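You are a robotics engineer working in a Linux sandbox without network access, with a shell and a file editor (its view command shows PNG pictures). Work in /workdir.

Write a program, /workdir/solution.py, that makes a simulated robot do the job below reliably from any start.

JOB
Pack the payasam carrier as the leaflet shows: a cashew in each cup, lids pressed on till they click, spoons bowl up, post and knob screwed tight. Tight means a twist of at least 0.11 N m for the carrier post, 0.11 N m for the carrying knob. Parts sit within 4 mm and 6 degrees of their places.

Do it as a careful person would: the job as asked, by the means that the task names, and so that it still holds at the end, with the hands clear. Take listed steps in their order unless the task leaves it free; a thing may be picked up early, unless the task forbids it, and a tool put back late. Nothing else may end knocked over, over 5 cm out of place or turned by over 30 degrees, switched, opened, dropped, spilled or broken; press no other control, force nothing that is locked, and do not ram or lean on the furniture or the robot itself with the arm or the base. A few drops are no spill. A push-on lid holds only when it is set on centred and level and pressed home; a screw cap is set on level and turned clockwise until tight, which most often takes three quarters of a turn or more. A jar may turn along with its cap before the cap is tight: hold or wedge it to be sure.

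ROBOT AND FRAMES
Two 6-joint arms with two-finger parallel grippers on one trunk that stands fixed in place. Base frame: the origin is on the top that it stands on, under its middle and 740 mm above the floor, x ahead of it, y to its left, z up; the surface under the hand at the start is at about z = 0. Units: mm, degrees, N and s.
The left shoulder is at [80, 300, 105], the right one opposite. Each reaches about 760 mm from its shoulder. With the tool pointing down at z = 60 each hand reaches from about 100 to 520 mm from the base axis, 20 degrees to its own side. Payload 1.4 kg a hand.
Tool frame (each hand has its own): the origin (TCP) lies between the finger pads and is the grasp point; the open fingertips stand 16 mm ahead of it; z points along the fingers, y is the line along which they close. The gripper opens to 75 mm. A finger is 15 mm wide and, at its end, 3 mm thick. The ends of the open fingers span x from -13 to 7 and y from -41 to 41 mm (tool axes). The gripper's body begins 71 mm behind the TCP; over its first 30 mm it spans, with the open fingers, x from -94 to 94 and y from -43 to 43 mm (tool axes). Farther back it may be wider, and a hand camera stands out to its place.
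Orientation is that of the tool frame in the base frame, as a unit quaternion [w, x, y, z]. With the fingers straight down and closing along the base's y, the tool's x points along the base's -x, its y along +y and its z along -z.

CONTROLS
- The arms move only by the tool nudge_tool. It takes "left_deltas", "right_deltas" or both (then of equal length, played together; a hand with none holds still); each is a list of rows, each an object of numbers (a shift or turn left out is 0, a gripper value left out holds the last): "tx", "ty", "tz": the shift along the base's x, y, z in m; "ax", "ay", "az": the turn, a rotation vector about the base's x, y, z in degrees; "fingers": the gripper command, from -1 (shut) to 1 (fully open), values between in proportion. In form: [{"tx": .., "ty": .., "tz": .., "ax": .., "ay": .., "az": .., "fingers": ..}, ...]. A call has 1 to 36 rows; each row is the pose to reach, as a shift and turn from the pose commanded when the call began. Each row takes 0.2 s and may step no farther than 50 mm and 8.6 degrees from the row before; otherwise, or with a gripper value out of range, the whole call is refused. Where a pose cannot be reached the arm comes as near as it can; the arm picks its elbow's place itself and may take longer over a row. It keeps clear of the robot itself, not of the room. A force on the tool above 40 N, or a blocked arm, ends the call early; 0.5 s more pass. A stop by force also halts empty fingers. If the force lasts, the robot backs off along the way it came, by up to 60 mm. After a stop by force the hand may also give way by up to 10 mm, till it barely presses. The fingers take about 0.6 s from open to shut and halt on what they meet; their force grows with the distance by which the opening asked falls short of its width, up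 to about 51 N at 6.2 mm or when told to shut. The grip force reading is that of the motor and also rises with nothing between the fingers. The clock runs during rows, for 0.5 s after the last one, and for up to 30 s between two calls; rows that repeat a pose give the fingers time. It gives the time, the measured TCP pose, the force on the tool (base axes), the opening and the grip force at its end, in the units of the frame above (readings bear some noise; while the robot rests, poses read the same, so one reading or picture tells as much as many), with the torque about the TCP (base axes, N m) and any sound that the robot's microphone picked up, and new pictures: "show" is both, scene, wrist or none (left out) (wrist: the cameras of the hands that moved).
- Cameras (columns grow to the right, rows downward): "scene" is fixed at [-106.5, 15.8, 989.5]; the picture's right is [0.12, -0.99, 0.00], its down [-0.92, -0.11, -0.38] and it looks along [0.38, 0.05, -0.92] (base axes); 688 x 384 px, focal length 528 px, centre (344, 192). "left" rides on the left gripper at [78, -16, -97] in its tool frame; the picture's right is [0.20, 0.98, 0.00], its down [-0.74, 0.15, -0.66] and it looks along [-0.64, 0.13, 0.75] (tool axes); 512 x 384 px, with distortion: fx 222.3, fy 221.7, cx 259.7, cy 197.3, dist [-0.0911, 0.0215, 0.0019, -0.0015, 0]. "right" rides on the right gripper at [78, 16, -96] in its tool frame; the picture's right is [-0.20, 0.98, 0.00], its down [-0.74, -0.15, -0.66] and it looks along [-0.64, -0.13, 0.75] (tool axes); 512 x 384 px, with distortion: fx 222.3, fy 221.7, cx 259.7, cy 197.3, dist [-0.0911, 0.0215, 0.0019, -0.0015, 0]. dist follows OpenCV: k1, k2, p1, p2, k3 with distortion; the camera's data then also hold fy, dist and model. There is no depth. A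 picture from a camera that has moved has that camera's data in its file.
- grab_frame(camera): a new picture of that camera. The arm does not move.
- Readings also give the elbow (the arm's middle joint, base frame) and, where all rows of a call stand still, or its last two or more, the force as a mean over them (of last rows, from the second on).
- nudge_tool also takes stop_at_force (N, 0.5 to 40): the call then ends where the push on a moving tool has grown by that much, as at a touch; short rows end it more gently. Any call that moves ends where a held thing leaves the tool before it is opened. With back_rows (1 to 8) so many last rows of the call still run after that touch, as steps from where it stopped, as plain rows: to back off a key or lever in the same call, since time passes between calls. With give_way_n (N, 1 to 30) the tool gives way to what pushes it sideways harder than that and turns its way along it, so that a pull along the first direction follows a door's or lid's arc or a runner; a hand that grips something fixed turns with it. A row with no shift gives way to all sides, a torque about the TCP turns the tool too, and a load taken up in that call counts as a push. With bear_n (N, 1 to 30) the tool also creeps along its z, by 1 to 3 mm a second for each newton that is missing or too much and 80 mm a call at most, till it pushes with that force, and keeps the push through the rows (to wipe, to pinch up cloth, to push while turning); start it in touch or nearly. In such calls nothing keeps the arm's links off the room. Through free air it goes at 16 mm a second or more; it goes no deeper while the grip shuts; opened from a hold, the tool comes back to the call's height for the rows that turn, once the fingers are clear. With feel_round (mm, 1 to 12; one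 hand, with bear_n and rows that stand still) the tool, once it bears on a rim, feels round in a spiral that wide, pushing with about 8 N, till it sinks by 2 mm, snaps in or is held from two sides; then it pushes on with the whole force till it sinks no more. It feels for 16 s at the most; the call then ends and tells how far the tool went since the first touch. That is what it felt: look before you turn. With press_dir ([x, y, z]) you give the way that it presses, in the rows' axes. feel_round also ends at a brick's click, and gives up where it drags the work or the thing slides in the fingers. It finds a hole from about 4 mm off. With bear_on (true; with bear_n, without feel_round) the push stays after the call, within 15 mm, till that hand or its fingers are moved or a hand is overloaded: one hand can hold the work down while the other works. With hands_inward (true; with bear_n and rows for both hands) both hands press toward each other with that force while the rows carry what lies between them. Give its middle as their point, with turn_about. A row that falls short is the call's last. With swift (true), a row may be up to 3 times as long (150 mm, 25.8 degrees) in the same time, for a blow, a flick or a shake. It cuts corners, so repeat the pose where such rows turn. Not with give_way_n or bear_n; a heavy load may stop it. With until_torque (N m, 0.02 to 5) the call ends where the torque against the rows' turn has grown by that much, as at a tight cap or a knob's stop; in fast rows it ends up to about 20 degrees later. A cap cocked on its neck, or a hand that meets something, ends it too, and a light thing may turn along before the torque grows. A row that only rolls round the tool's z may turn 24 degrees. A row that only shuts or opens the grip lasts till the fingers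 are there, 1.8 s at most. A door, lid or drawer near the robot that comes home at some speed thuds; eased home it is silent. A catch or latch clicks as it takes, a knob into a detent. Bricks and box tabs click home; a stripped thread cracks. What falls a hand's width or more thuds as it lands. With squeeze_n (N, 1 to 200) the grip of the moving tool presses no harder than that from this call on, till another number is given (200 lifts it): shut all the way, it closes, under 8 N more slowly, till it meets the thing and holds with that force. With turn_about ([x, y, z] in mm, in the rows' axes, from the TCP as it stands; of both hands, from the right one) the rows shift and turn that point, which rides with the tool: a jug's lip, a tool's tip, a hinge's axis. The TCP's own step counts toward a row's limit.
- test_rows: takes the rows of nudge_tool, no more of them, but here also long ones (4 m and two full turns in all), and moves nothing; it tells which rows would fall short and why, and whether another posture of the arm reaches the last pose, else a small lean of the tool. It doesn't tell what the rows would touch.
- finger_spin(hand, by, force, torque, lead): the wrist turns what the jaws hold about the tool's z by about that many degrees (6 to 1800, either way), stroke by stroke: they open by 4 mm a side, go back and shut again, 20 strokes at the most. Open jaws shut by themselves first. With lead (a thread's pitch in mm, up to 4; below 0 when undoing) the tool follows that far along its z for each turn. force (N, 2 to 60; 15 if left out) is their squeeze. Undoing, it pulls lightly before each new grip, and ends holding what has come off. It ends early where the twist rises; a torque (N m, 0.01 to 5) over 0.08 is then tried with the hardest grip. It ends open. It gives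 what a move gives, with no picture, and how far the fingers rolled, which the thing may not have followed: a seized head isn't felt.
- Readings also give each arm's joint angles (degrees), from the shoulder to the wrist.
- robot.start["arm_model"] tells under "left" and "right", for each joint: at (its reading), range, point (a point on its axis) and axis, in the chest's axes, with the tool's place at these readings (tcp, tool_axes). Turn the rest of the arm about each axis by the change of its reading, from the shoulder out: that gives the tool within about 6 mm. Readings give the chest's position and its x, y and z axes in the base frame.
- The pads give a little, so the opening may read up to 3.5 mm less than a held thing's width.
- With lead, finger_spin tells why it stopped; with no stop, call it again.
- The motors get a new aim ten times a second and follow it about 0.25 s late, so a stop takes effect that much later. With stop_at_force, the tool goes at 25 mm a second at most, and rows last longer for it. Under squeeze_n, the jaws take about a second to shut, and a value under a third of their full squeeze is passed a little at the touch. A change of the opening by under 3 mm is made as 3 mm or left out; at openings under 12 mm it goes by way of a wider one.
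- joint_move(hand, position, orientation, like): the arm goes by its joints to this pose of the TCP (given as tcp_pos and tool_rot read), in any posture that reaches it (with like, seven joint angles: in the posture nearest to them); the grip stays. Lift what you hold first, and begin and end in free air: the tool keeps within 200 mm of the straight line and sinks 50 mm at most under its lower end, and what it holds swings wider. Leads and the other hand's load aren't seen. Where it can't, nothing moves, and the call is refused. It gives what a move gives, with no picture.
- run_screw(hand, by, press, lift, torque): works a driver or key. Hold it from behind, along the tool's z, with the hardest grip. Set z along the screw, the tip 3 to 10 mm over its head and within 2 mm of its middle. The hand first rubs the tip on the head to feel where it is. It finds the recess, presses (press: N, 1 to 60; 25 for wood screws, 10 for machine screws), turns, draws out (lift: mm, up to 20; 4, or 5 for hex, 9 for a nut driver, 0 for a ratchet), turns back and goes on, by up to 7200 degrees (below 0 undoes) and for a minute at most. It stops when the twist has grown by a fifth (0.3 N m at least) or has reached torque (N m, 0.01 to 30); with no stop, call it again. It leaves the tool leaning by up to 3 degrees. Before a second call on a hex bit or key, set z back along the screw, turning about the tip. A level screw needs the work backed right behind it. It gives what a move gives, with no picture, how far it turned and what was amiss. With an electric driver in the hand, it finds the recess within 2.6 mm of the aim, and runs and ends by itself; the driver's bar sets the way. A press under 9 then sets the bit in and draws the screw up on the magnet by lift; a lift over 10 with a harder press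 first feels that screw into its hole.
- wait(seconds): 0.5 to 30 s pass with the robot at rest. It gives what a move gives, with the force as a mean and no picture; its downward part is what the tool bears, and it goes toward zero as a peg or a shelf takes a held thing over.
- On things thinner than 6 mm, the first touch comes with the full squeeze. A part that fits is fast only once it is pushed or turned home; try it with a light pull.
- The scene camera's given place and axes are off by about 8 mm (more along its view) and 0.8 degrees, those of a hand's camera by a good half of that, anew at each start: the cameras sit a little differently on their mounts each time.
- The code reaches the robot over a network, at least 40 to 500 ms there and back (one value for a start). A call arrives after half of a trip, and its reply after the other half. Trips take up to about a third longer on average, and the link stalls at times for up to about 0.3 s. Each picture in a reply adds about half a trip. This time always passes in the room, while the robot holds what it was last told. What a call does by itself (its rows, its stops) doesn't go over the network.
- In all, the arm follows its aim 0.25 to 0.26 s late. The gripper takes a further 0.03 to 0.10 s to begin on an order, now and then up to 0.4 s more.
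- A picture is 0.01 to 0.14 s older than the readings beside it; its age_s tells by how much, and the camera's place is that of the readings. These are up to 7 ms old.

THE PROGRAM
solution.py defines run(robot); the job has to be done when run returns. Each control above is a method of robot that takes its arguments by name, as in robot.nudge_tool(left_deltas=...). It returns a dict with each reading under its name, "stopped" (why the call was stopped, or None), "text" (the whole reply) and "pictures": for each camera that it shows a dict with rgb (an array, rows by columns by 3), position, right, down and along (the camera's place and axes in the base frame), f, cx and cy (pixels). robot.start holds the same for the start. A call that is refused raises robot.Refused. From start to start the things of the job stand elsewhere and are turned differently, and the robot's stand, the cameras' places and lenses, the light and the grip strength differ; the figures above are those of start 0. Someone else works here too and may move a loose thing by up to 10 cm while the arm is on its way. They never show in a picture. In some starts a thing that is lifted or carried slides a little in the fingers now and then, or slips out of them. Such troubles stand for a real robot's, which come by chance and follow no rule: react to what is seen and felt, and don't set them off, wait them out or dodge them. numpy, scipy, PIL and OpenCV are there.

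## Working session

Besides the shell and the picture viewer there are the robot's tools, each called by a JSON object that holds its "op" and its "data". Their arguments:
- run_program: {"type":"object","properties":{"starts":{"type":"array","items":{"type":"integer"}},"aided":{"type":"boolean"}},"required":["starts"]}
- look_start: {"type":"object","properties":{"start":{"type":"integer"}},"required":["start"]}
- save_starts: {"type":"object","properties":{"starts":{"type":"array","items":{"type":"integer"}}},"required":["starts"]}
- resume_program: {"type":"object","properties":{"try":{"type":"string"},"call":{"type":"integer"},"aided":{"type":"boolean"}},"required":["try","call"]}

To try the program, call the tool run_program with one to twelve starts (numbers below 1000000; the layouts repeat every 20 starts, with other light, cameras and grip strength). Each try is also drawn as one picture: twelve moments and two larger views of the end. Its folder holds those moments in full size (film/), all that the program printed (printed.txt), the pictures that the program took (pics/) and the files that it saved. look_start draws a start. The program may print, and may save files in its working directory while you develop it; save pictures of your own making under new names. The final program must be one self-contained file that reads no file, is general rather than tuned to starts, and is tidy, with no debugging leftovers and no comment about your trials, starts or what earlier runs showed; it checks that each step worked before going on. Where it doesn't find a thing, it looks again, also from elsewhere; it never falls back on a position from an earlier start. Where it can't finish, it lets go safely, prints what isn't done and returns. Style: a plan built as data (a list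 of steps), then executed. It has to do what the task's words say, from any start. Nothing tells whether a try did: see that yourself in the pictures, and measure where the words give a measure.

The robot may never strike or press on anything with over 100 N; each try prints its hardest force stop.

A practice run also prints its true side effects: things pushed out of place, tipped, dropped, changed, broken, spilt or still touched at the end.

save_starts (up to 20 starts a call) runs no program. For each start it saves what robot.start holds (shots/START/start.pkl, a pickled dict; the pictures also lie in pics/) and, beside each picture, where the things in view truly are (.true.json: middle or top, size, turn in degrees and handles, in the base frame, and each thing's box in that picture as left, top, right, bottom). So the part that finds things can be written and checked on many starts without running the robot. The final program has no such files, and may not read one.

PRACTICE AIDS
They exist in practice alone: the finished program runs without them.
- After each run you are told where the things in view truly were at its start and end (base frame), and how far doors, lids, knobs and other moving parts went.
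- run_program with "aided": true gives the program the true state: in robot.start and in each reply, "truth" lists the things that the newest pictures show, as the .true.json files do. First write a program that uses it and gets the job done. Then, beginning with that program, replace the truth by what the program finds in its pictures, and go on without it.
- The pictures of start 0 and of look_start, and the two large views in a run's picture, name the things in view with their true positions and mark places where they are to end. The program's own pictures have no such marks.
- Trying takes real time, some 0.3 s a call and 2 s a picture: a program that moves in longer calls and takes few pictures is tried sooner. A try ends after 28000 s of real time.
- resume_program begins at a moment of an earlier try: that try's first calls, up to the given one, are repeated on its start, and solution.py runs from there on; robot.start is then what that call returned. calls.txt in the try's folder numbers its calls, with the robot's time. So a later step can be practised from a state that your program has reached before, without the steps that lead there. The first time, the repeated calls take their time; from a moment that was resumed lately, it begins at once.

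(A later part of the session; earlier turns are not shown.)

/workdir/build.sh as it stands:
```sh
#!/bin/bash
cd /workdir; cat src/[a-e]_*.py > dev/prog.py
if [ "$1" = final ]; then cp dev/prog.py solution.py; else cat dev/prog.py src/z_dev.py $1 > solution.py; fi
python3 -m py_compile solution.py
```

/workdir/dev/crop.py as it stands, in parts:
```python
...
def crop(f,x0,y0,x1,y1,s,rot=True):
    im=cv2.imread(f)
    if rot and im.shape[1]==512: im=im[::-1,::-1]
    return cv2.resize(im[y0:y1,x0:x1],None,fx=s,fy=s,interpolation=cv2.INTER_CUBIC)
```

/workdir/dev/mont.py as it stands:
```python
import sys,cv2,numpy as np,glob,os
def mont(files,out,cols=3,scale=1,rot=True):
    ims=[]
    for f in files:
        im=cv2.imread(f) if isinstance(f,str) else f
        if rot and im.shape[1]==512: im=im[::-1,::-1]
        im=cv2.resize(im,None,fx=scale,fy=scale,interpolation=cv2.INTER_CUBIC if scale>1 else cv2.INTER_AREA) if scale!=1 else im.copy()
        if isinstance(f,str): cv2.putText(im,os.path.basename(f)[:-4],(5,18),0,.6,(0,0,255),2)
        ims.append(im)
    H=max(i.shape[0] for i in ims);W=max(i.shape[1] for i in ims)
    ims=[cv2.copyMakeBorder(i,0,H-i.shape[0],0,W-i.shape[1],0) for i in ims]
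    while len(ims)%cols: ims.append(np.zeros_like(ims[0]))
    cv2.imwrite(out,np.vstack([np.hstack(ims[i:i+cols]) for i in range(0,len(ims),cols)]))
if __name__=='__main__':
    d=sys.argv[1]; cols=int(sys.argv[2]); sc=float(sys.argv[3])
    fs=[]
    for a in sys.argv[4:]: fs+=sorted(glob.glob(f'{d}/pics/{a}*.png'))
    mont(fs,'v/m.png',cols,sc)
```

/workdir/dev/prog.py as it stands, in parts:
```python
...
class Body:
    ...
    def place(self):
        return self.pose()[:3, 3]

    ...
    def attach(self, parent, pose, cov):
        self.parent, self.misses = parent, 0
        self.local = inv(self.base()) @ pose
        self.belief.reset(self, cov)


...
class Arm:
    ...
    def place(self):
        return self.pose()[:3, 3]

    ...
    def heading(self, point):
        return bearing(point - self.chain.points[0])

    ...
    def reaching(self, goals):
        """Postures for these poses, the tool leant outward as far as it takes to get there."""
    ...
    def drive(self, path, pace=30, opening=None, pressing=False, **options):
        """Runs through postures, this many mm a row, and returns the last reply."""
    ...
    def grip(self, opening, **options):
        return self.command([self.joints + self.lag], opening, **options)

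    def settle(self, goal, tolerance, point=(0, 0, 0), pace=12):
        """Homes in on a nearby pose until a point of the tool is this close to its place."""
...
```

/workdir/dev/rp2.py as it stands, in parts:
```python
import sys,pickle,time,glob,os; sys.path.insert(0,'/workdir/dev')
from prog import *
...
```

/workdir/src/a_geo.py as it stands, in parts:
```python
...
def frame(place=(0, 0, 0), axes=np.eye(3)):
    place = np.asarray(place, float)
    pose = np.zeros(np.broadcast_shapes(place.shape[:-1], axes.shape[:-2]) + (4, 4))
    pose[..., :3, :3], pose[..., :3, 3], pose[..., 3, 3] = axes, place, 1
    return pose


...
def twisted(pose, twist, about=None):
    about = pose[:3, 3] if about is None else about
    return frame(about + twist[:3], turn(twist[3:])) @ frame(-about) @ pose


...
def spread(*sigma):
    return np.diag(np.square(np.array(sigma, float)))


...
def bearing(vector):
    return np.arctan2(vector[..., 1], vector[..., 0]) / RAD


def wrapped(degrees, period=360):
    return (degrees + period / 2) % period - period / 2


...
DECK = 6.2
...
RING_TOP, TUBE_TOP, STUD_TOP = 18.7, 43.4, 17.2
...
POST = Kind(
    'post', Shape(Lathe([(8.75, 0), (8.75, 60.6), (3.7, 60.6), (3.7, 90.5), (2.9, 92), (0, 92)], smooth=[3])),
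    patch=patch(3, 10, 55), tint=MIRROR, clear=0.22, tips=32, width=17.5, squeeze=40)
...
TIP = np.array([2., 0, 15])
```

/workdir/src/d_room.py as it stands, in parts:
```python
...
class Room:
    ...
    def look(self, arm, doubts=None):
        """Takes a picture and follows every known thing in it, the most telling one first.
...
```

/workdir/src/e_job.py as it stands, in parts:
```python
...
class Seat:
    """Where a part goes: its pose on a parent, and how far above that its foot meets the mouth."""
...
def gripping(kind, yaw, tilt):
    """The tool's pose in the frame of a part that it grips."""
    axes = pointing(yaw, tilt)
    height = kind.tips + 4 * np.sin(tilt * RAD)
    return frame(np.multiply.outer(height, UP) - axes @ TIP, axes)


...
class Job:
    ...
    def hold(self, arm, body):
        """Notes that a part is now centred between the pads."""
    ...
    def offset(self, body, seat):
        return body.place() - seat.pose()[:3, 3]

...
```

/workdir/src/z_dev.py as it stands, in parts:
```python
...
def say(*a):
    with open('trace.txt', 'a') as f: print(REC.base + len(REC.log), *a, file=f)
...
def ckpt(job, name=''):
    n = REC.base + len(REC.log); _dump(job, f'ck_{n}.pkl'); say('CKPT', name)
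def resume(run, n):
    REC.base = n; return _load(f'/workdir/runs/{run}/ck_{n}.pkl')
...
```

```bash
cd /workdir; for s in 0 9 12; do echo == $s; awk '/CKPT survey/{p=1} p' runs/009_start$s/trace.txt; grep -E '^[0-9]+ (carrier|plate|cup|lid|knob|washer|post|spoon|cashew) ' runs/009_start$s/trace.txt | cut -d' ' -f2- | tr -s ' ' | tr '\n' ';'; echo; done; python3 - <<'E'
import sys; sys.path.insert(0,'dev')
from mont import *
fs=sorted(glob.glob('runs/009_start0/o_*.jpg'))
mont(fs[-7:-3]+fs[-2:],'v/m.png',2,1,False)
E
```

```text
== 0
69 CKPT survey
69 [(np.float64(0.04509807939080569), 'right', np.float64(15.0), np.float64(0.0), np.float64(60.0)), (np.float64(inf), 'left', np.float64(0.0), np.float64(0.0), np.float64(0.0))]
71   look r [ 3.2  0.7 -0.1] spoon:0.63/0.8>[-2.3  0.2  0.3 -0.1  4.   2.7] post:0.47/1.0>[ 2.2  1.2 -0.  -0.   0.   0. ] spoon:0.57/0.7>[-2.7 -0.1 -0.1  0.4  4.2  1.1] spoon:0.60/0.7>[-3.9 -0.  -0.   0.6  3.9  0. ] knob:0.48/0.8>[ 1.8  2.6  0.1 -0.  -0.  -0. ]
73   settle 1 [-1.1 -1.   1.6] -> [-1.  -1.1 -0.7] [-0.   0.1 -0. ]
74   look r [ 0.3 -0.1  1. ] post:0.50/1.0
77   settle 2 [-1.8  0.5  3.7] -> [ 0.2  0.1 -1.1] [-0.3 -0.1  0. ]
78   look r [-0.  -0.1  1.3]
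78   settle 0 [0.1 0.1 0.3] -> [0.1 0.1 0.3] [-0.2 -0.3  0. ]
82   look r [0.9 0.5 0.8] post:0.54/0.7
82 width 16.9
82 CKPT taken
84   look r [-1.  -0.4 -0.5] carrier:0.41/0.8 post:0.45/0.6 cup:0.36/0.3>[-2.1 -4.9 -0.1 -0.  -0.  -0. ]
92   settle 7 [-1.4 -0.2  2.2] -> [ 0.3 -0.1 -0.4] [-0.1 -0.1 -0. ]
93   look r [ 1.4 -0.8 -0.3] carrier:0.41/0.8 post:0.43/0.6
94   settle 1 [ 1.5 -1.3  0.5] -> [ 0.1 -0.2  0.4] [-0.2 -0.3 -0. ]
94 CKPT lined
95 [-1.4 -1.8 11.6] [-1.8 -3.8 -0.2]
96 [-1.4 -1.  10.4] [1.4 1.  1.8]
97 [-1.4 -1.   9.2] [ 1.1 -0.2  0.9]
98 [-0.7 -0.9  6.3] [2.8 3.2 3.9]
99 [-0.6 -0.8  6. ] [4.1 5.  5.6]
100 [-0.6 -0.8  5.8] [5.  4.7 7.8]
101 [-0.5 -0.7  5.7] [3.6 4.4 8.1]
102 [-0.4 -0.3  5.6] [3.  3.2 8. ]
103   look r [ 0.9 -0.3  0.6] carrier:0.39/0.8 post:0.50/0.6>[ 0.5  0.9 -0.2 -0.9  1.1  1. ]
103 CKPT down
carrier [311.7 70. 0. ];plate [ 260. -285. 4.];cup [230. 319. 4.];cup [227. 220. 4.];cup [362. 337. 4.];cup [404. 262. 4.];lid [254. -95. 4.];lid [335. -95. 4.];lid [ 251. -179. 4.];lid [ 335. -179. 4.];knob [ 356. -306. 4.];washer [ 366. -260. 4.];post [ 410. -298. 4.];spoon [ 414. -138. 4.];spoon [ 412. -238. 4.];spoon [414. -88. 4.];spoon [ 412. -188. 4.];cashew [298. 354. 4.];cashew [228. 426. 4.];cashew [310. 250. 4.];cashew [302. 434. 4.];
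== 9
69 CKPT survey
69 [(np.float64(0.032689459657513575), 'right', np.float64(10.0), np.float64(320.0), np.float64(300.0)), (np.float64(inf), 'left', np.float64(0.0), np.float64(0.0), np.float64(0.0))]
71   look r [-1.3 -1.5 -2.5] spoon:0.53/0.6>[-3.8  0.1  0.1  0.5  4.2  0.6] post:0.50/1.0>[ 1.1 -1.3  0.  -0.   0.  -0. ] plate:0.77/0.2>[ 0.3 -3.4  0.  -0.   0.  -0. ] stand:0.42/0.3>[ 5.3  4.1  0.  -0.  -0.   0. ]
74   settle 2 [-0.3 -0.9 -2.5] -> [-0.  -0.1  1.4] [-0.2 -0.1 -0.1]
75   look r [0.7 0.1 0.1] post:0.54/1.0
80   settle 4 [-0.5  0.3  2.6] -> [-0.1  0.2 -0.4] [0.  0.2 0.1]
81   look r [0.7 0.6 1.3] stand:0.14/0.6
83   settle 2 [0.7 1.  0.8] -> [ 0.9 -0.2 -0.2] [-0.  -0.3 -0.2]
87   look r [0.7 0.  0.3] post:0.58/0.5 stand:0.16/0.6
87 width 16.8
87 CKPT taken
89   look r [1.7 0.6 0.3] carrier:0.43/0.8>[ 1.   0.4  0.1 -0.1 -0.  -0.1] post:0.37/0.5 cup:0.45/1.0>[ 1.  -2.9 -0.  -0.   0.  -0. ]
93   settle 3 [-1.3 -0.1  4.4] -> [-0.4 -0.5 -0.4] [-0.   0.2 -0.2]
94   look r [ 0.7  0.4 -0.3] carrier:0.43/0.8 post:0.43/0.5>[-1.5 -0.   3.9 -0.4  3.6  0.5]
97   settle 3 [ 2.4  0.9 -3.3] -> [ 0.2 -0.2 -1. ] [ 0.   0.  -0.2]
97 CKPT lined
98 [ 0.6 -0.1 11.9] [ 2.1 -0.5  1.3]
99 [ 1.4  0.3 10.1] [1.6 1.2 2.1]
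100 [0.8 0.1 7.3] [1.6 0.4 0.4]
101 [1.2 0.6 6.5] [ 2.3 -0.4  2.1]
102 [3.6 1.9 2.7] [1.1 0.1 1.7]
103 [3.5 1.9 2.6] [2.1 0.3 3.7]
104 [3.6 1.9 2.4] [3.1 0.8 7.7]
105 [3.6 1.9 2. ] [2.9 0.8 8.9]
106   look r [1.1 0.1 0.5] carrier:0.43/0.8 post:0.49/0.6>[ 3.4  0.5  1.5 -0.7  9.1  2.2]
106 CKPT down
carrier [ 310.2 -179.8 0. ];plate [ 260. -530. 4.];cup [266. -26. 4.];cup [263. 85. 4.];cup [371. -8. 4.];cup [401. 67. 4.];lid [ 251. -428. 4.];lid [ 251. -344. 4.];lid [ 335. -347. 4.];lid [ 332. -431. 4.];knob [ 354. -558. 4.];washer [ 346. -500. 4.];post [ 406. -550. 4.];spoon [ 410. -492. 4.];spoon [ 410. -442. 4.];spoon [ 410. -392. 4.];spoon [448. 428. 0.];cashew [244. 180. 4.];cashew [188. 50. 0.];cashew [350. 172. 4.];cashew [418. 208. 4.];
== 12
69 CKPT survey
69 [(np.float64(0.041668916523982844), 'right', np.float64(15.0), np.float64(350.0), np.float64(50.0)), (np.float64(inf), 'left', np.float64(0.0), np.float64(0.0), np.float64(0.0))]
71   look r [ 1.7 -1.3 -1.8] spoon:0.53/0.8>[-1.8  0.5  0.2  0.6  4.   2.8] spoon:0.61/0.8>[-3.8 -0.8  0.1  0.4  4.1  2.4] post:0.51/1.0>[ 2.1  0.9  0.1 -0.   0.   0. ] spoon:0.39/0.5>[-2.2  0.4 -0.   1.4  3.6  0.7] knob:0.41/0.9>[ 2.3  2.8  0.   0.  -0.  -0. ]
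73   settle 1 [-1.4 -0.9  1.3] -> [-0.9 -0.2  0.3] [-0.1 -0.1 -0.1]
74   look r [1.1 0.2 1.1] post:0.53/1.0
78   settle 3 [-1.6  0.   3.4] -> [-0.4  0.5 -0.1] [ 0.   0.1 -0.1]
79   look r [0.1 0.1 0.5]
79   settle 0 [-0.4  0.7  0.5] -> [-0.4  0.7  0.5] [ 0.1  0.  -0.1]
83   look r [ 0.2 -0.2 -0.4] post:0.50/0.6>[-1.1 -0.   0.7  0.2 -0.7 -0.2]
83 width 17.3
83 CKPT taken
85   look r [-0.   0.1 -0.3] carrier:0.39/0.8 post:0.55/0.6
88   settle 2 [-1.2 -1.8  0.4] -> [0.2 1.1 0.4] [-0.1 -0.2  0. ]
89   look r [-0.3  0.4 -0.4] carrier:0.40/0.7 post:0.53/0.6 cup:0.28/0.9
93   settle 4 [0.1 1.6 0.7] -> [-0.1 -0.5  0.4] [-0.5  0.1  0.2]
93 CKPT lined
94 [ 1.   1.  14.7] [4.  6.3 1.1]
95 [ 0.8  0.4 11. ] [2.3 4.7 1.5]
96 [ 0.8  0.4 10.7] [3.3 5.3 3.6]
97 [-0.4 -0.5  6.9] [0.9 2.2 1.3]
98 [-0.7 -1.1  5.4] [1.8 2.9 2.9]
99 [-0.7 -1.1  5.3] [2.2 3.7 3.6]
100 [-0.6 -1.   5.2] [3.9 7.  4.9]
101 [-0.5 -0.8  4.9] [1.5 3.2 6.6]
102   look r [0.6 0.3 0.7] carrier:0.41/0.7 post:0.48/0.6 cup:0.29/0.9
102 CKPT down
carrier [313.9 19.1 0. ];plate [ 265. -335. 4.];cup [287. 193. 4.];cup [266. 280. 4.];cup [374. 190. 4.];cup [374. 283. 4.];lid [ 254. -143. 4.];lid [ 335. -146. 4.];lid [ 335. -230. 4.];lid [ 254. -230. 4.];knob [ 354. -358. 4.];washer [ 348. -298. 4.];post [ 408. -350. 4.];spoon [ 410. -290. 4.];spoon [ 414. -140. 4.];spoon [ 412. -240. 4.];spoon [ 412. -190. 4.];cashew [222. 340. 4.];cashew [244. 376. 4.];cashew [318. 306. 4.];
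```

View /workdir/v/m.png

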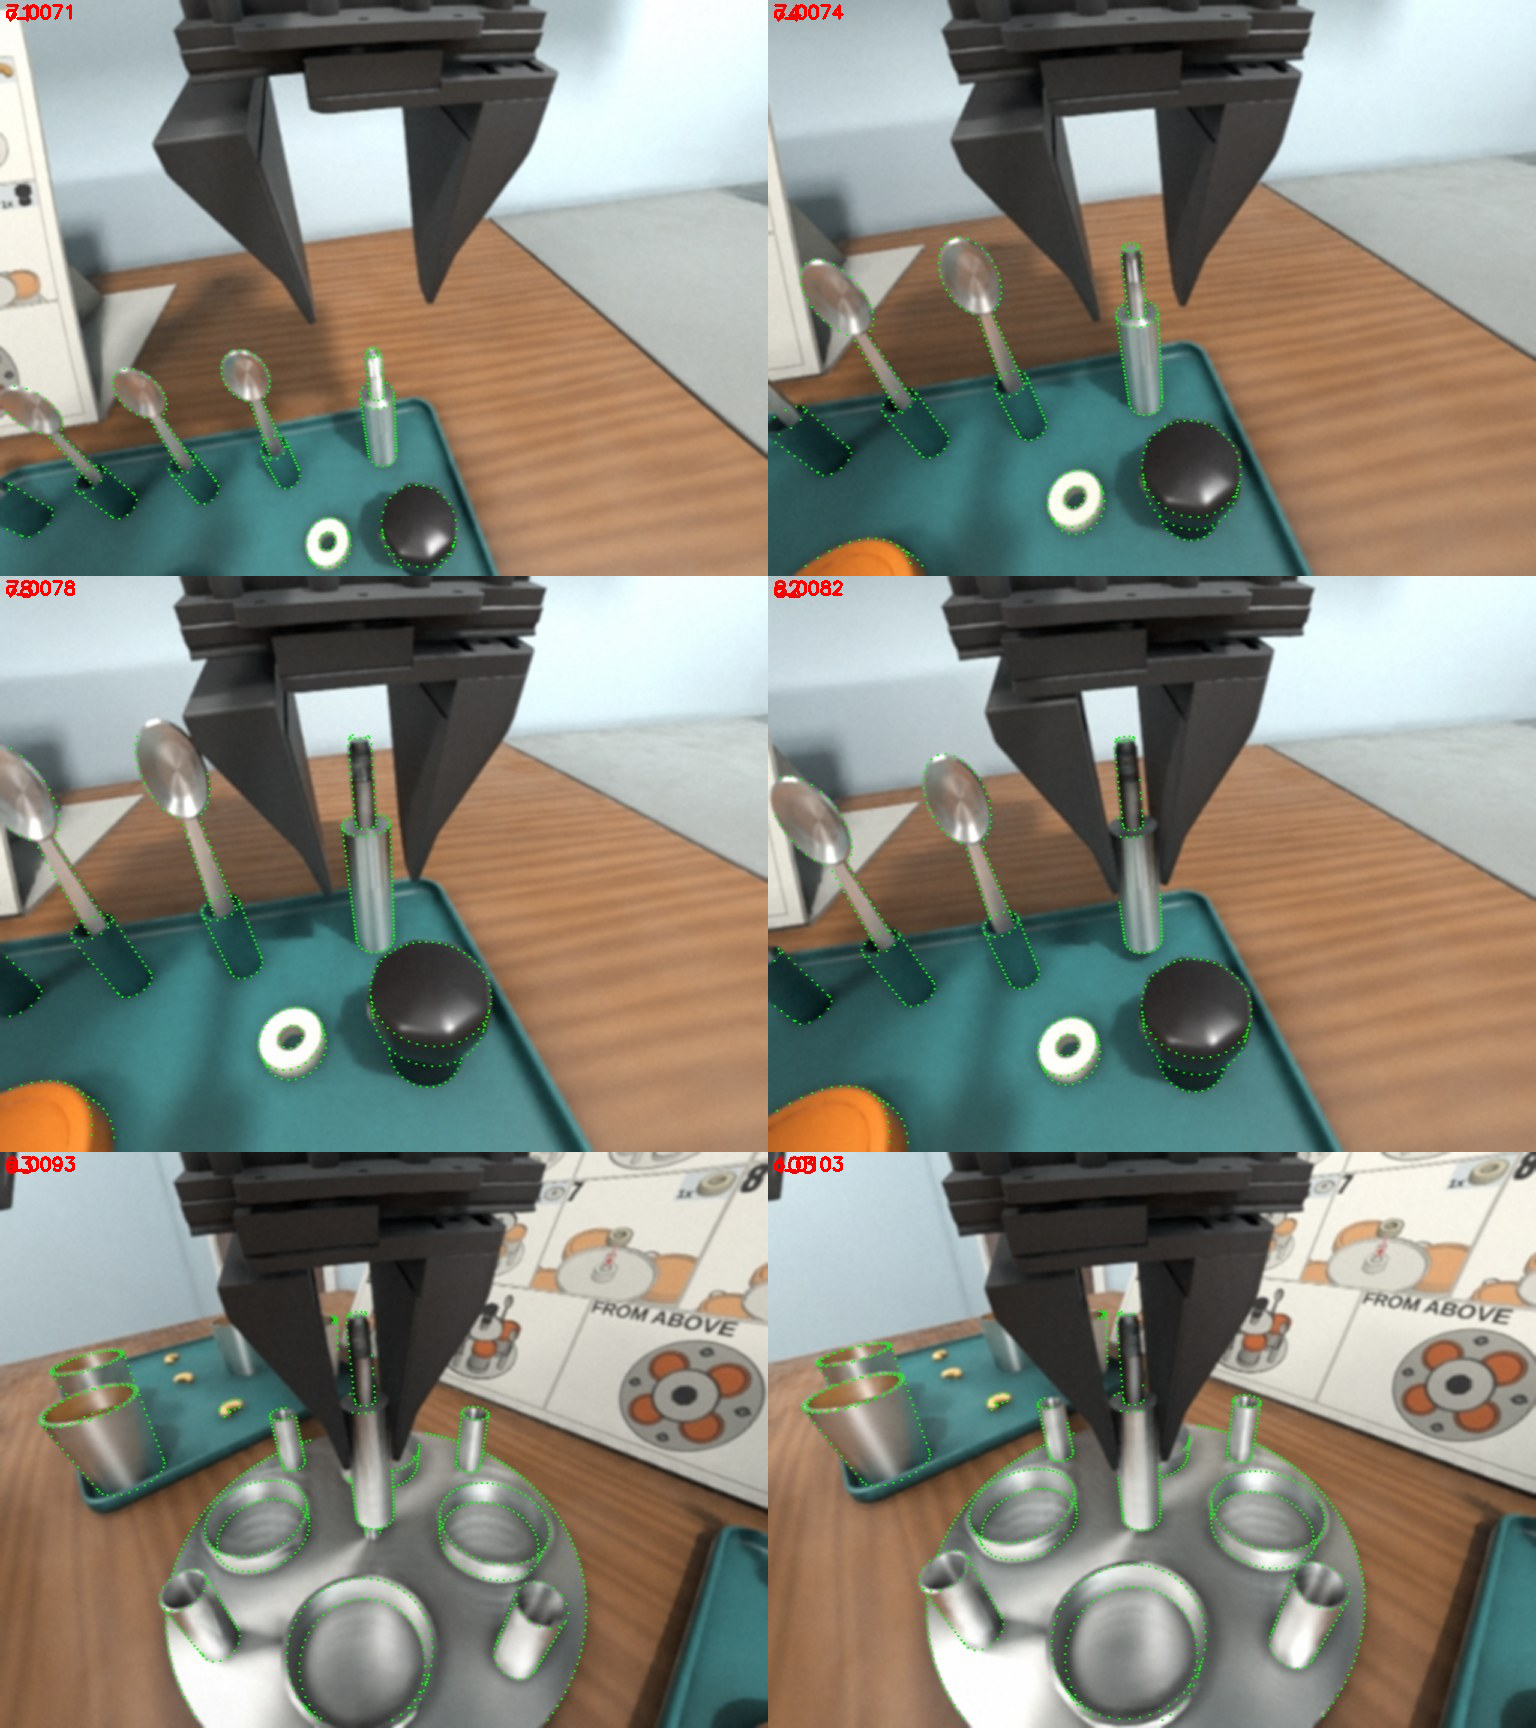

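```bash
cd /workdir; cat > dev/ov.py <<'E'
import sys; sys.path.insert(0,'/workdir/dev')
from mont import *
# usage: ov.py run cols scale [crop x0 y0 x1 y1 as 'c=..'] calls...
run,cols,sc=sys.argv[1],int(sys.argv[2]),float(sys.argv[3]); crop=None; ims=[]
for a in sys.argv[4:]:
    if a.startswith('c='): crop=list(map(int,a[2:].split(','))); continue
    if a.startswith('r='): run=a[2:]; continue
    lo,hi=(a.split('-')*2)[:2]
    for f in sorted(glob.glob(f'/workdir/runs/{run}/o_*.jpg')):
        n=int(f[-8:-4])
        if int(lo)<=n<=int(hi):
            im=cv2.imread(f)
            if crop: im=im[crop[1]:crop[3],crop[0]:crop[2]].copy(); cv2.putText(im,str(n),(3,14),0,.5,(0,0,255),1)
            ims.append(im)
mont(ims,'/workdir/v/m.png',cols,sc,False)
E
python3 dev/ov.py 009_start9 4 1.5 c=250,120,500,480 87 89 94 106
```

```text
(no output)
```

View /workdir/v/m.png

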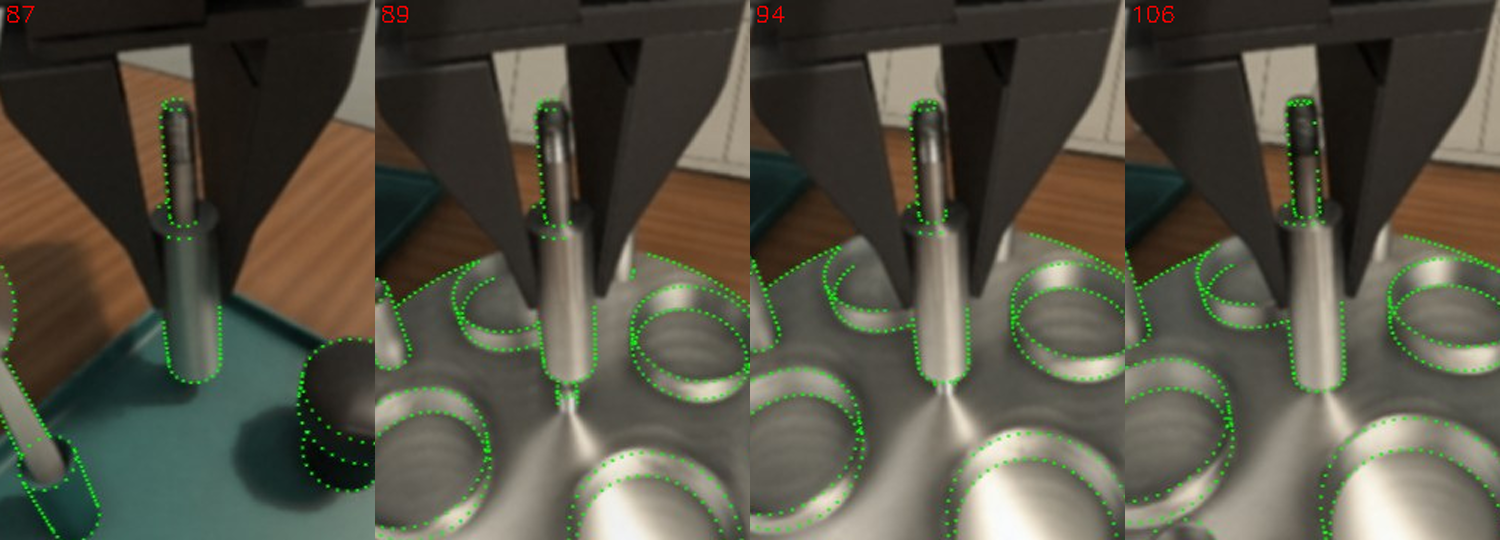

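```bash
cd /workdir; cat > dev/x2.py <<'E'
def experiment(robot):
    job = resume('009_start0', 103); room = job.room; arm = job.arms[1]; post = arm.held
    seat = Seat(room.carrier, frame((0, 0, DECK)), STUD_TOP - DECK)
    head = arm.heading(seat.pose()[:3, 3])
    def yaw(): return wrapped(bearing(arm.pose()[:3, 1]) - 90 - head)
    def rep(t): say(t, 'yaw %.0f' % yaw(), job.offset(post, seat).round(1), 'F', arm.force, 'T', arm.torque, 'w', arm.width, 'lag', arm.lag.round(1), 'J', arm.joints.round(0))
    rep('start')
    for k in range(9):
        axis = seat.pose()[:3, 3]; y0 = yaw()
        steps = np.linspace(0, -45 - y0, 4)
        p0 = arm.pose()
        for a, b in zip(steps, steps[1:]):
            goals = np.array([twisted(p0, np.array([0, 0, -5 - 1.25 * abs(t) / 360, 0, 0, t]), axis) for t in np.linspace(a, b, 4)[1:]])
            arm.drive(arm.reaching(goals), 12, pressing=True); rep('turn')
        arm.drive(arm.reaching(arm.pose()), 12)
        pose = frame([*axis[:2], post.place()[2]])
        arm.grip(30); arm.held = None; post.attach(room.carrier, pose, spread(.3, .3, 1, 1, 1, 0))
        room.look(arm); rep('open')
        tools = frame(post.place()) @ gripping(POST, head + np.linspace(-45, 45, 7), 15 + np.zeros(7))
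        arm.drive(arm.reaching(tools), 12); room.look(arm); arm.settle(frame(post.place()) @ gripping(POST, head + 45, 15), 1.0, TIP)
        rep('back'); arm.grip(0, squeeze_n=40); arm.grip(0); job.hold(arm, post); rep('shut'); ckpt(job, f'stroke{k}')
E
./build.sh dev/x2.py
```

```text
(no output)
```

{"op": "resume_program", "data": {"try": "009_start0", "call": 103, "aided": true}}

```text
start 0: the program ran to its end; ended at 316 s after 129 calls; force stops 0; side effects: pc post is still touched; picture: runs/010_start0/film.png
truly, at the start (base frame, mm): carrier base middle [315.0, 70.0, 22.0], turned -90.0 degrees; payasam cup middle [228.0, 220.0, 32.0], turned -132.0 degrees; payasam spoon middle [414.0, -90.0, 56.0], turned -90.0 degrees; payasam cup middle [231.0, 319.0, 32.0], turned 126.0 degrees; fried cashew middle [300.0, 354.0, 9.0], turned -56.0 degrees; payasam spoon middle [414.0, -140.0, 56.0], turned -90.0 degrees; payasam cup middle [406.0, 261.0, 32.0], turned -168.0 degrees; fried cashew middle [306.0, 434.0, 9.0], turned 56.0 degrees; payasam spoon middle [414.0, -190.0, 56.0], turned -90.0 degrees; payasam cup middle [364.0, 337.0, 32.0], turned 93.0 degrees; fried cashew middle [313.0, 249.0, 9.0], turned 26.0 degrees; payasam spoon middle [414.0, -240.0, 56.0], turned -90.0 degrees; keeper plate middle [265.0, -283.0, 10.0], turned 90.0 degrees; thick washer middle [368.0, -262.0, 8.0], turned -164.0 degrees; cup lid middle [253.0, -95.0, 10.0], turned 90.0 degrees; cup lid middle [253.0, -180.0, 10.0], turned 90.0 degrees
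truly, at the end (base frame, mm): carrier base middle [314.0, 70.0, 22.0], turned -90.0 degrees; payasam cup middle [228.0, 220.0, 32.0], turned -132.0 degrees; fried cashew middle [232.0, 426.0, 9.0], turned 93.0 degrees; payasam spoon middle [414.0, -90.0, 56.0], turned -90.0 degrees; payasam cup middle [231.0, 319.0, 32.0], turned 126.0 degrees; fried cashew middle [300.0, 354.0, 9.0], turned -56.0 degrees; payasam spoon middle [414.0, -140.0, 56.0], turned -90.0 degrees; payasam cup middle [406.0, 261.0, 32.0], turned -168.0 degrees; fried cashew middle [306.0, 434.0, 9.0], turned 56.0 degrees; payasam spoon middle [414.0, -190.0, 56.0], turned -90.0 degrees; payasam cup middle [364.0, 337.0, 32.0], turned 93.0 degrees; fried cashew middle [313.0, 249.0, 9.0], turned 26.0 degrees; payasam spoon middle [414.0, -240.0, 56.0], turned -90.0 degrees; keeper plate middle [265.0, -283.0, 10.0], turned 90.0 degrees; cup lid middle [253.0, -95.0, 10.0], turned 90.0 degrees; cup lid middle [253.0, -180.0, 10.0], turned 90.0 degrees
real 135 cpu 3
```

```bash
cd /workdir; cat runs/010_start0/trace.txt | sed 's/  */ /g' | cut -c1-190; python3 dev/ov.py 010_start0 6 1 c=250,120,500,480 100-300
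```

```text
103 start yaw 5 [-0.6 -0.7 6.2] F [3. 3.2 8. ] T [-0.04 0.35 0.02] w 17.3 lag [ 0.3 2.1 1.8 -1.2 0.2 0.1] J [57. 33. 74. 54. 91. -5.]
104 turn yaw -12 [-1.1 0.5 6.4] F [ 1.3 -1. 1.4] T [-0.01 0.16 0.09] w 17.3 lag [ 0.4 1.4 0.1 -0.3 0.6 0.7] J [57. 33. 74. 55. 95. 11.]
105 turn yaw -29 [-1.6 0.8 5.8] F [-4.2 -8.5 -2.2] T [0.32 0.1 0.12] w 17.3 lag [ 0.3 0.7 0.4 -0.5 0.7 0.3] J [ 57. 34. 72. 57. 100. 27.]
106 turn yaw -45 [-1.5 1.3 5.5] F [ -5. -11.7 -2.8] T [0.61 0.13 0.08] w 17.3 lag [ 0.1 1. 0.1 -0.2 0.6 0.4] J [ 58. 36. 70. 61. 104. 44.]
109 look r [ 1.1 -1. 0.5] carrier:0.44/0.8 spoon:0.46/0.5>[ 2.2 -2. 0.3 1.6 1.2 1.3]
109 open yaw -45 [-0.1 0. 5.4] F [-3.5 -5.3 -2.5] T [0.02 0.04 0.02] w 30.2 lag [ 0.1 0.9 0.4 -0.4 -0.2 0.2] J [ 58. 36. 69. 61. 105. 44.]
111 look r [ 0.8 -0.2 0.4] carrier:0.42/0.8
117 settle 6 [0.3 4.6 6.6] -> [ 1.1 0.5 -0.3] [ 0.5 0.3 -0.2]
117 back yaw 45 [-0.2 -0.1 5.2] F [1.5 1.4 1.3] T [-0.03 0.03 0.02] w 30.2 lag [ 0.5 0.7 0.5 -0.3 0.7 0.2] J [ 56. 37. 68. 62. 81. -45.]
119 shut yaw 45 [ 0.3 -0. 5.2] F [1.3 1.1 2.1] T [-0.07 0.2 0.01] w 17.3 lag [ 0.5 0.6 0.5 -0.4 0.8 0.2] J [ 56. 37. 68. 62. 80. -45.]
119 CKPT stroke0
120 turn yaw 15 [-0.3 0.6 5.7] F [4.9 6.7 2.6] T [-0.16 0.37 0.1 ] w 17.3 lag [ 0.2 0.1 0.8 -0.7 0.5 0.5] J [ 56. 35. 72. 56. 87. -15.]
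121 turn yaw -15 [-0.5 0.9 4.9] F [ -4.9 -10.7 -0.4] T [0.32 0.05 0.12] w 16.9 lag [ 0.1 0.9 -0. -0.1 0.5 0.7] J [57. 35. 72. 56. 95. 14.]
122 turn yaw -44 [-0.4 0.8 4.2] F [-3.1 -5.8 -0.5] T [-0.18 0.1 0.1 ] w 16.9 lag [-0. 0.7 0.3 -0.3 0.2 0.7] J [ 57. 36. 69. 61. 103. 43.]
125 look r [ 0.7 -0.8 -0. ] carrier:0.44/0.8
125 open yaw -44 [-0.2 -0. 5.1] F [-0.2 -0.7 0.6] T [-0.03 -0.02 -0.03] w 29.9 lag [ 0.1 0.5 0.7 -0.6 0.3 0.7] J [ 57. 37. 69. 61. 103. 43.]
127 look r [ 0.7 -0.3 0.5] carrier:0.41/0.8
133 settle 6 [0.9 3.2 6.7] -> [0.5 0.9 1.1] [0.4 0. 0.2]
133 back yaw 45 [-0.2 -0.1 5. ] F [3.4 4.2 2.6] T [-0.05 0.09 0.01] w 29.9 lag [ 0.5 0.6 0.9 -0.5 0.8 0.7] J [ 56. 37. 68. 62. 81. -45.]
135 shut yaw 45 [0.5 0. 5. ] F [0.6 0.5 1.6] T [-0.07 0.31 0.06] w 17.3 lag [ 0.4 0.6 0.9 -0.5 0.6 0.4] J [ 56. 37. 68. 62. 81. -45.]
135 CKPT stroke1
136 turn yaw 15 [0.2 0.5 5.4] F [5.7 5.2 2.4] T [-0.13 0.28 0.12] w 17.3 lag [ 0.5 -0.3 1.4 -1.3 0.6 0.6] J [ 56. 35. 71. 57. 88. -16.]
137 turn yaw -15 [-0.4 0.8 4.7] F [-0.5 -4.4 0.6] T [0.28 0.03 0.12] w 17.3 lag [ 0.2 0.8 0.1 -0.3 0.7 0.6] J [57. 35. 71. 57. 96. 14.]
138 turn yaw -44 [-0.5 0.8 4.1] F [-0.7 -3.6 -0.5] T [0.04 0.22 0.1 ] w 16.9 lag [-0. 0.6 0.5 -0.5 0.3 0.7] J [ 57. 37. 68. 62. 103. 43.]
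141 look r [ 1. -0.9 -0. ] carrier:0.44/0.8
141 open yaw -45 [-0.1 0.1 4.4] F [-1.4 -2.5 0. ] T [0.06 0.09 0.05] w 29.9 lag [ 0. 0.6 0.5 -0.5 0.2 0.7] J [ 57. 37. 68. 62. 103. 43.]
143 look r [ 1.1 -0.1 0.1] carrier:0.40/0.8
145 settle 2 [-0.2 4.5 3.8] -> [ 0.4 -1. 0.1] [-0. 0.1 -0.2]
145 back yaw 45 [-0.2 -0. 4.6] F [1.8 2. 1.7] T [-0.01 -0.01 0.04] w 29.9 lag [0.2 0.9 0.5 0.4 0.7 0.4] J [ 56. 37. 68. 62. 81. -45.]
147 shut yaw 45 [0.7 0.1 4.5] F [3. 3.9 3.6] T [-0.12 0.22 0.02] w 17.3 lag [0.2 0.9 0.5 0.6 0.6 0.4] J [ 56. 37. 68. 62. 81. -45.]
147 CKPT stroke2
148 turn yaw 15 [0.3 0.5 4.8] F [2.6 6. 3.1] T [-0.19 0.08 0.11] w 17.3 lag [ 0.3 0. 0.8 -0.7 0.9 0.8] J [ 56. 35. 71. 57. 87. -16.]
149 turn yaw -15 [0.2 0.4 4.6] F [0. 0.6 1.9] T [-0.11 0.07 0.09] w 16.9 lag [ 0.1 1.1 -0.3 0.1 0.7 0.8] J [57. 35. 72. 57. 95. 14.]
150 turn yaw -45 [-0.2 0.3 3.8] F [-3.7 -6.2 -2.2] T [-0.06 0.16 0.1 ] w 16.9 lag [ 0. 0.7 0.4 -0.4 0.2 0.6] J [ 57. 37. 68. 62. 103. 43.]
153 look r [ 0.8 -0.4 -0. ] carrier:0.44/0.8
153 open yaw -45 [-0.2 -0. 4.5] F [1.1 0.2 0.4] T [ 0.01 -0.01 0. ] w 29.9 lag [ 0.1 0.7 0.4 -0.4 0.3 0.6] J [ 57. 37. 68. 62. 102. 43.]
155 look r [ 0.4 -0.1 0.4] carrier:0.40/0.8
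156 settle 1 [0.8 2.3 5.5] -> [-0.3 0.3 0.7] [0.1 0.2 0.3]
156 back yaw 45 [-0.2 -0.1 4.3] F [-3.5 -2.6 0.8] T [ 0.02 -0.05 0.05] w 29.9 lag [0.1 1. 0.6 0.2 0.6 0.6] J [ 56. 37. 68. 62. 81. -45.]
158 shut yaw 45 [-0.4 -0.1 4.3] F [0. 0.3 1.4] T [-0.09 0.01 0.05] w 17.3 lag [0.2 0.8 0.6 0.1 0.5 0.6] J [ 56. 37. 68. 63. 81. -45.]
158 CKPT stroke3
159 turn yaw 15 [0. 0.6 5. ] F [6. 8.9 3.5] T [-0.29 0.18 0.09] w 16.9 lag [ 0. -0.1 1.1 -1. 0.6 0.7] J [ 56. 35. 71. 57. 87. -16.]
160 turn yaw -14 [-0.3 0.9 4.2] F [-2.8 -5.6 -0.8] T [0.03 0.26 0.09] w 16.9 lag [ 0.1 1. -0.1 -0.1 0.4 0.8] J [57. 35. 72. 57. 95. 14.]
161 turn yaw -45 [-0.1 0.7 3.7] F [-4.4 -6.8 0.8] T [0.07 0.01 0.11] w 16.9 lag [ 0.1 0.7 0.4 -0.5 0.1 0.6] J [ 57. 37. 69. 62. 102. 43.]
164 look r [ 0.8 -0.6 -0.2] carrier:0.44/0.8
164 open yaw -45 [-0.2 -0.1 4.1] F [ 0.1 -0.6 0.5] T [ 0. -0.02 0.01] w 29.9 lag [ 0.1 0.8 0.4 -0.5 0.2 0.7] J [ 57. 37. 69. 62. 102. 43.]
166 look r [ 0.8 -0. 0.3] carrier:0.39/0.8
169 settle 3 [1. 2.4 4.1] -> [ 0.2 -0.8 -0.3] [-0.2 0.1 0.2]
169 back yaw 45 [-0.2 -0.1 4. ] F [2.5 5.1 0.2] T [-0.09 0. 0.05] w 29.9 lag [ 0.2 -0.6 0.8 -0.7 0.5 0.6] J [ 56. 37. 68. 62. 81. -45.]
171 shut yaw 45 [0.5 0. 4. ] F [-0.6 0.8 0.2] T [-0.06 0.05 0.06] w 16.9 lag [ 0.3 -0.7 0.8 -0.6 0.6 0.6] J [ 56. 37. 68. 62. 81. -45.]
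171 CKPT stroke4
172 turn yaw 15 [0.7 0.6 4.4] F [2.4 3.8 1.3] T [-0.21 0.02 0.07] w 16.9 lag [ 0.2 -0.3 1.4 -1.2 0.7 0.6] J [ 56. 36. 71. 57. 87. -16.]
173 turn yaw -14 [0.3 0.6 4.2] F [-1.8 -2.9 -0.6] T [-0.06 0.04 0.07] w 16.9 lag [ 0.2 0.9 0.1 -0.2 0.7 0.9] J [57. 35. 72. 57. 95. 13.]
174 turn yaw -45 [0.5 0.4 3.4] F [ 0.4 -0.8 1.1] T [-0.18 0.16 0.1 ] w 16.9 lag [ 0.1 0.7 0.3 -0.2 0.2 0.8] J [ 57. 37. 69. 62. 102. 43.]
177 look r [ 1. -0.5 -0. ] carrier:0.44/0.8
177 open yaw -44 [-0.2 0.1 3.8] F [-1.3 -0.4 -0.2] T [ 0.01 -0.02 0.02] w 29.9 lag [ 0.2 0.8 0.3 -0.2 0.3 0.9] J [ 57. 37. 69. 62. 102. 43.]
179 look r [ 0.7 0. -0. ] carrier:0.40/0.8
183 settle 4 [0.1 3.8 4.9] -> [ 0.2 -0.9 -1.2] [-0.1 0.2 -0.2]
183 back yaw 45 [-0.2 -0. 3.7] F [ 0.4 -2. 0.8] T [-0.01 0.02 0.07] w 29.9 lag [ 0.5 0.6 0.6 -0.5 0.7 0.3] J [ 56. 37. 69. 62. 81. -45.]
185 shut yaw 45 [0.4 0.1 3.7] F [1.3 0.4 1.6] T [-0.09 0.22 0.04] w 17.3 lag [ 0.5 0.6 0.6 -0.3 0.7 0.4] J [ 56. 37. 69. 62. 81. -45.]
185 CKPT stroke5
186 turn yaw 15 [-0.1 0.4 3.8] F [ 1.5 -1.1 0.3] T [-0.13 0.21 0.1 ] w 16.9 lag [ 0.3 0.2 0.6 -0.5 0.7 0.7] J [ 56. 35. 72. 56. 87. -16.]
187 turn yaw -14 [0.1 0.1 3.6] F [1.1 0.2 2. ] T [-0.1 0.08 0.12] w 16.9 lag [ 0.3 1.1 -0.3 0.1 0.7 0.9] J [57. 35. 72. 56. 95. 13.]
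188 turn yaw -44 [0.3 0.1 2.7] F [ -5.7 -10. -1.2] T [ 0.18 -0.24 0.11] w 16.9 lag [ 0.1 1.3 -0.7 0.5 0.3 0.9] J [ 57. 36. 70. 61. 102. 43.]
191 look r [ 0.7 -0.1 0. ] carrier:0.45/0.8
191 open yaw -44 [-0.2 -0.1 3.6] F [-2. -2.8 0. ] T [0.01 0.05 0.09] w 29.9 lag [ 0. 1. -0.6 0.5 0.2 0.8] J [ 57. 36. 70. 61. 102. 43.]
193 look r [0.6 0. 0.3] carrier:0.41/0.8
195 settle 2 [-2.3 1. 2.6] -> [ 0.9 -0.2 0.4] [ 0.1 0.1 -0.2]
195 back yaw 45 [-0.2 -0.1 3.4] F [-2.3 -5.1 -1.4] T [0.02 0.01 0.02] w 29.9 lag [ 0.2 1. -0.5 0.2 0.7 0.3] J [ 56. 37. 68. 62. 81. -45.]
197 shut yaw 45 [0.5 0. 3.4] F [-1.8 -2.2 0.5] T [-0.03 0.13 0.04] w 16.9 lag [ 0.1 0.3 0.1 -0.3 0.6 0.3] J [ 56. 38. 68. 63. 81. -45.]
197 CKPT stroke6
198 turn yaw 15 [0.3 0.8 3.8] F [4.6 5.6 3.3] T [-0.2 0.07 0.08] w 16.9 lag [ 0.1 0. 0.8 -0.6 0.7 0.9] J [ 56. 36. 71. 57. 87. -16.]
199 turn yaw -14 [0.4 1.2 4.1] F [4.7 5.8 2.9] T [-0.25 0.06 0.11] w 16.9 lag [ 0.2 0.3 -0.5 0.4 0.6 1. ] J [56. 35. 72. 56. 95. 13.]
200 turn yaw -44 [0.6 1.1 2.7] F [-3.5 -7.6 -0.4] T [-0.17 0.02 0.09] w 16.9 lag [-0. 1.3 -0.7 0.8 0.1 1. ] J [ 57. 36. 70. 60. 102. 43.]
203 look r [ 0.7 -0.5 -0.2] carrier:0.44/0.8
203 open yaw -44 [-0.3 0. 3.4] F [-1.3 -0.1 -0.6] T [-0.02 0.01 0.01] w 29.9 lag [ 0.1 1. -0.6 0.6 0.1 0.8] J [ 57. 36. 70. 60. 102. 43.]
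205 look r [ 0.6 -0.1 0.4] carrier:0.38/0.8
212 settle 7 [-1.3 1.9 1.8] -> [-0.9 -0.8 -1.1] [-0.4 0.2 0.1]
212 back yaw 45 [-0.2 -0.1 3.1] F [-1.4 -3.7 -2.5] T [0.04 0. 0.03] w 29.9 lag [ 0.4 -0.8 -0.3 0.1 0.5 0.6] J [ 56. 37. 68. 62. 81. -45.]
214 shut yaw 45 [ 0. -0. 3.1] F [-2.9 -4.3 0.4] T [0.06 0.02 0.01] w 17.3 lag [ 0.5 -0.8 -0.2 0.3 0.3 0.7] J [ 56. 37. 68. 62. 81. -45.]
214 CKPT stroke7
215 turn yaw 16 [-0.4 0.6 3.1] F [4.7 5.1 3.8] T [-0.18 0.19 0.07] w 17.3 lag [ 0.5 -0.2 1. -1. 0.7 0.8] J [ 57. 36. 71. 57. 88. -16.]
216 turn yaw -14 [-0.3 0.6 2.4] F [-1.1 -1.3 3.4] T [-0.08 0.03 0.1 ] w 16.9 lag [ 0.3 1. -0.2 0. 0.9 1.1] J [57. 36. 71. 57. 95. 13.]
217 turn yaw -44 [-0.2 0.7 1.7] F [-4.5 -8.7 0.7] T [0.02 0.05 0.1 ] w 16.9 lag [ 0.1 1.4 -1. 0.8 0.3 0.8] J [ 57. 37. 70. 61. 102. 43.]
220 look r [ 0.8 -0.5 -0.3] carrier:0.45/0.8
220 open yaw -44 [-0.2 -0.1 2.8] F [-0.2 -0.3 -0.5] T [0.01 0.03 0. ] w 29.9 lag [ 0.1 1. -0.9 0.7 0.3 0.9] J [ 57. 37. 70. 61. 102. 43.]
222 look r [ 0.8 -0.1 0.2] carrier:0.39/0.8
230 settle 8 [-0.6 2.7 0.2] -> [-1.2 -0.3 -1.9] [-0.2 0.1 0.1]
230 back yaw 45 [-0.3 -0.2 2.8] F [-2.6 -3.5 -3.7] T [ 0.04 -0.03 -0.02] w 29.9 lag [-0.1 -0.8 -0.6 -0.2 0.7 0.8] J [ 56. 37. 69. 62. 81. -45.]
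232 shut yaw 45 [ 0.3 -0.1 2.8] F [ 0.7 -0.5 0.4] T [-0.07 0.05 0.05] w 17.3 lag [ 0.1 -0.8 -0.4 -0. 0.5 0.7] J [ 56. 37. 69. 62. 81. -45.]
232 CKPT stroke8
```

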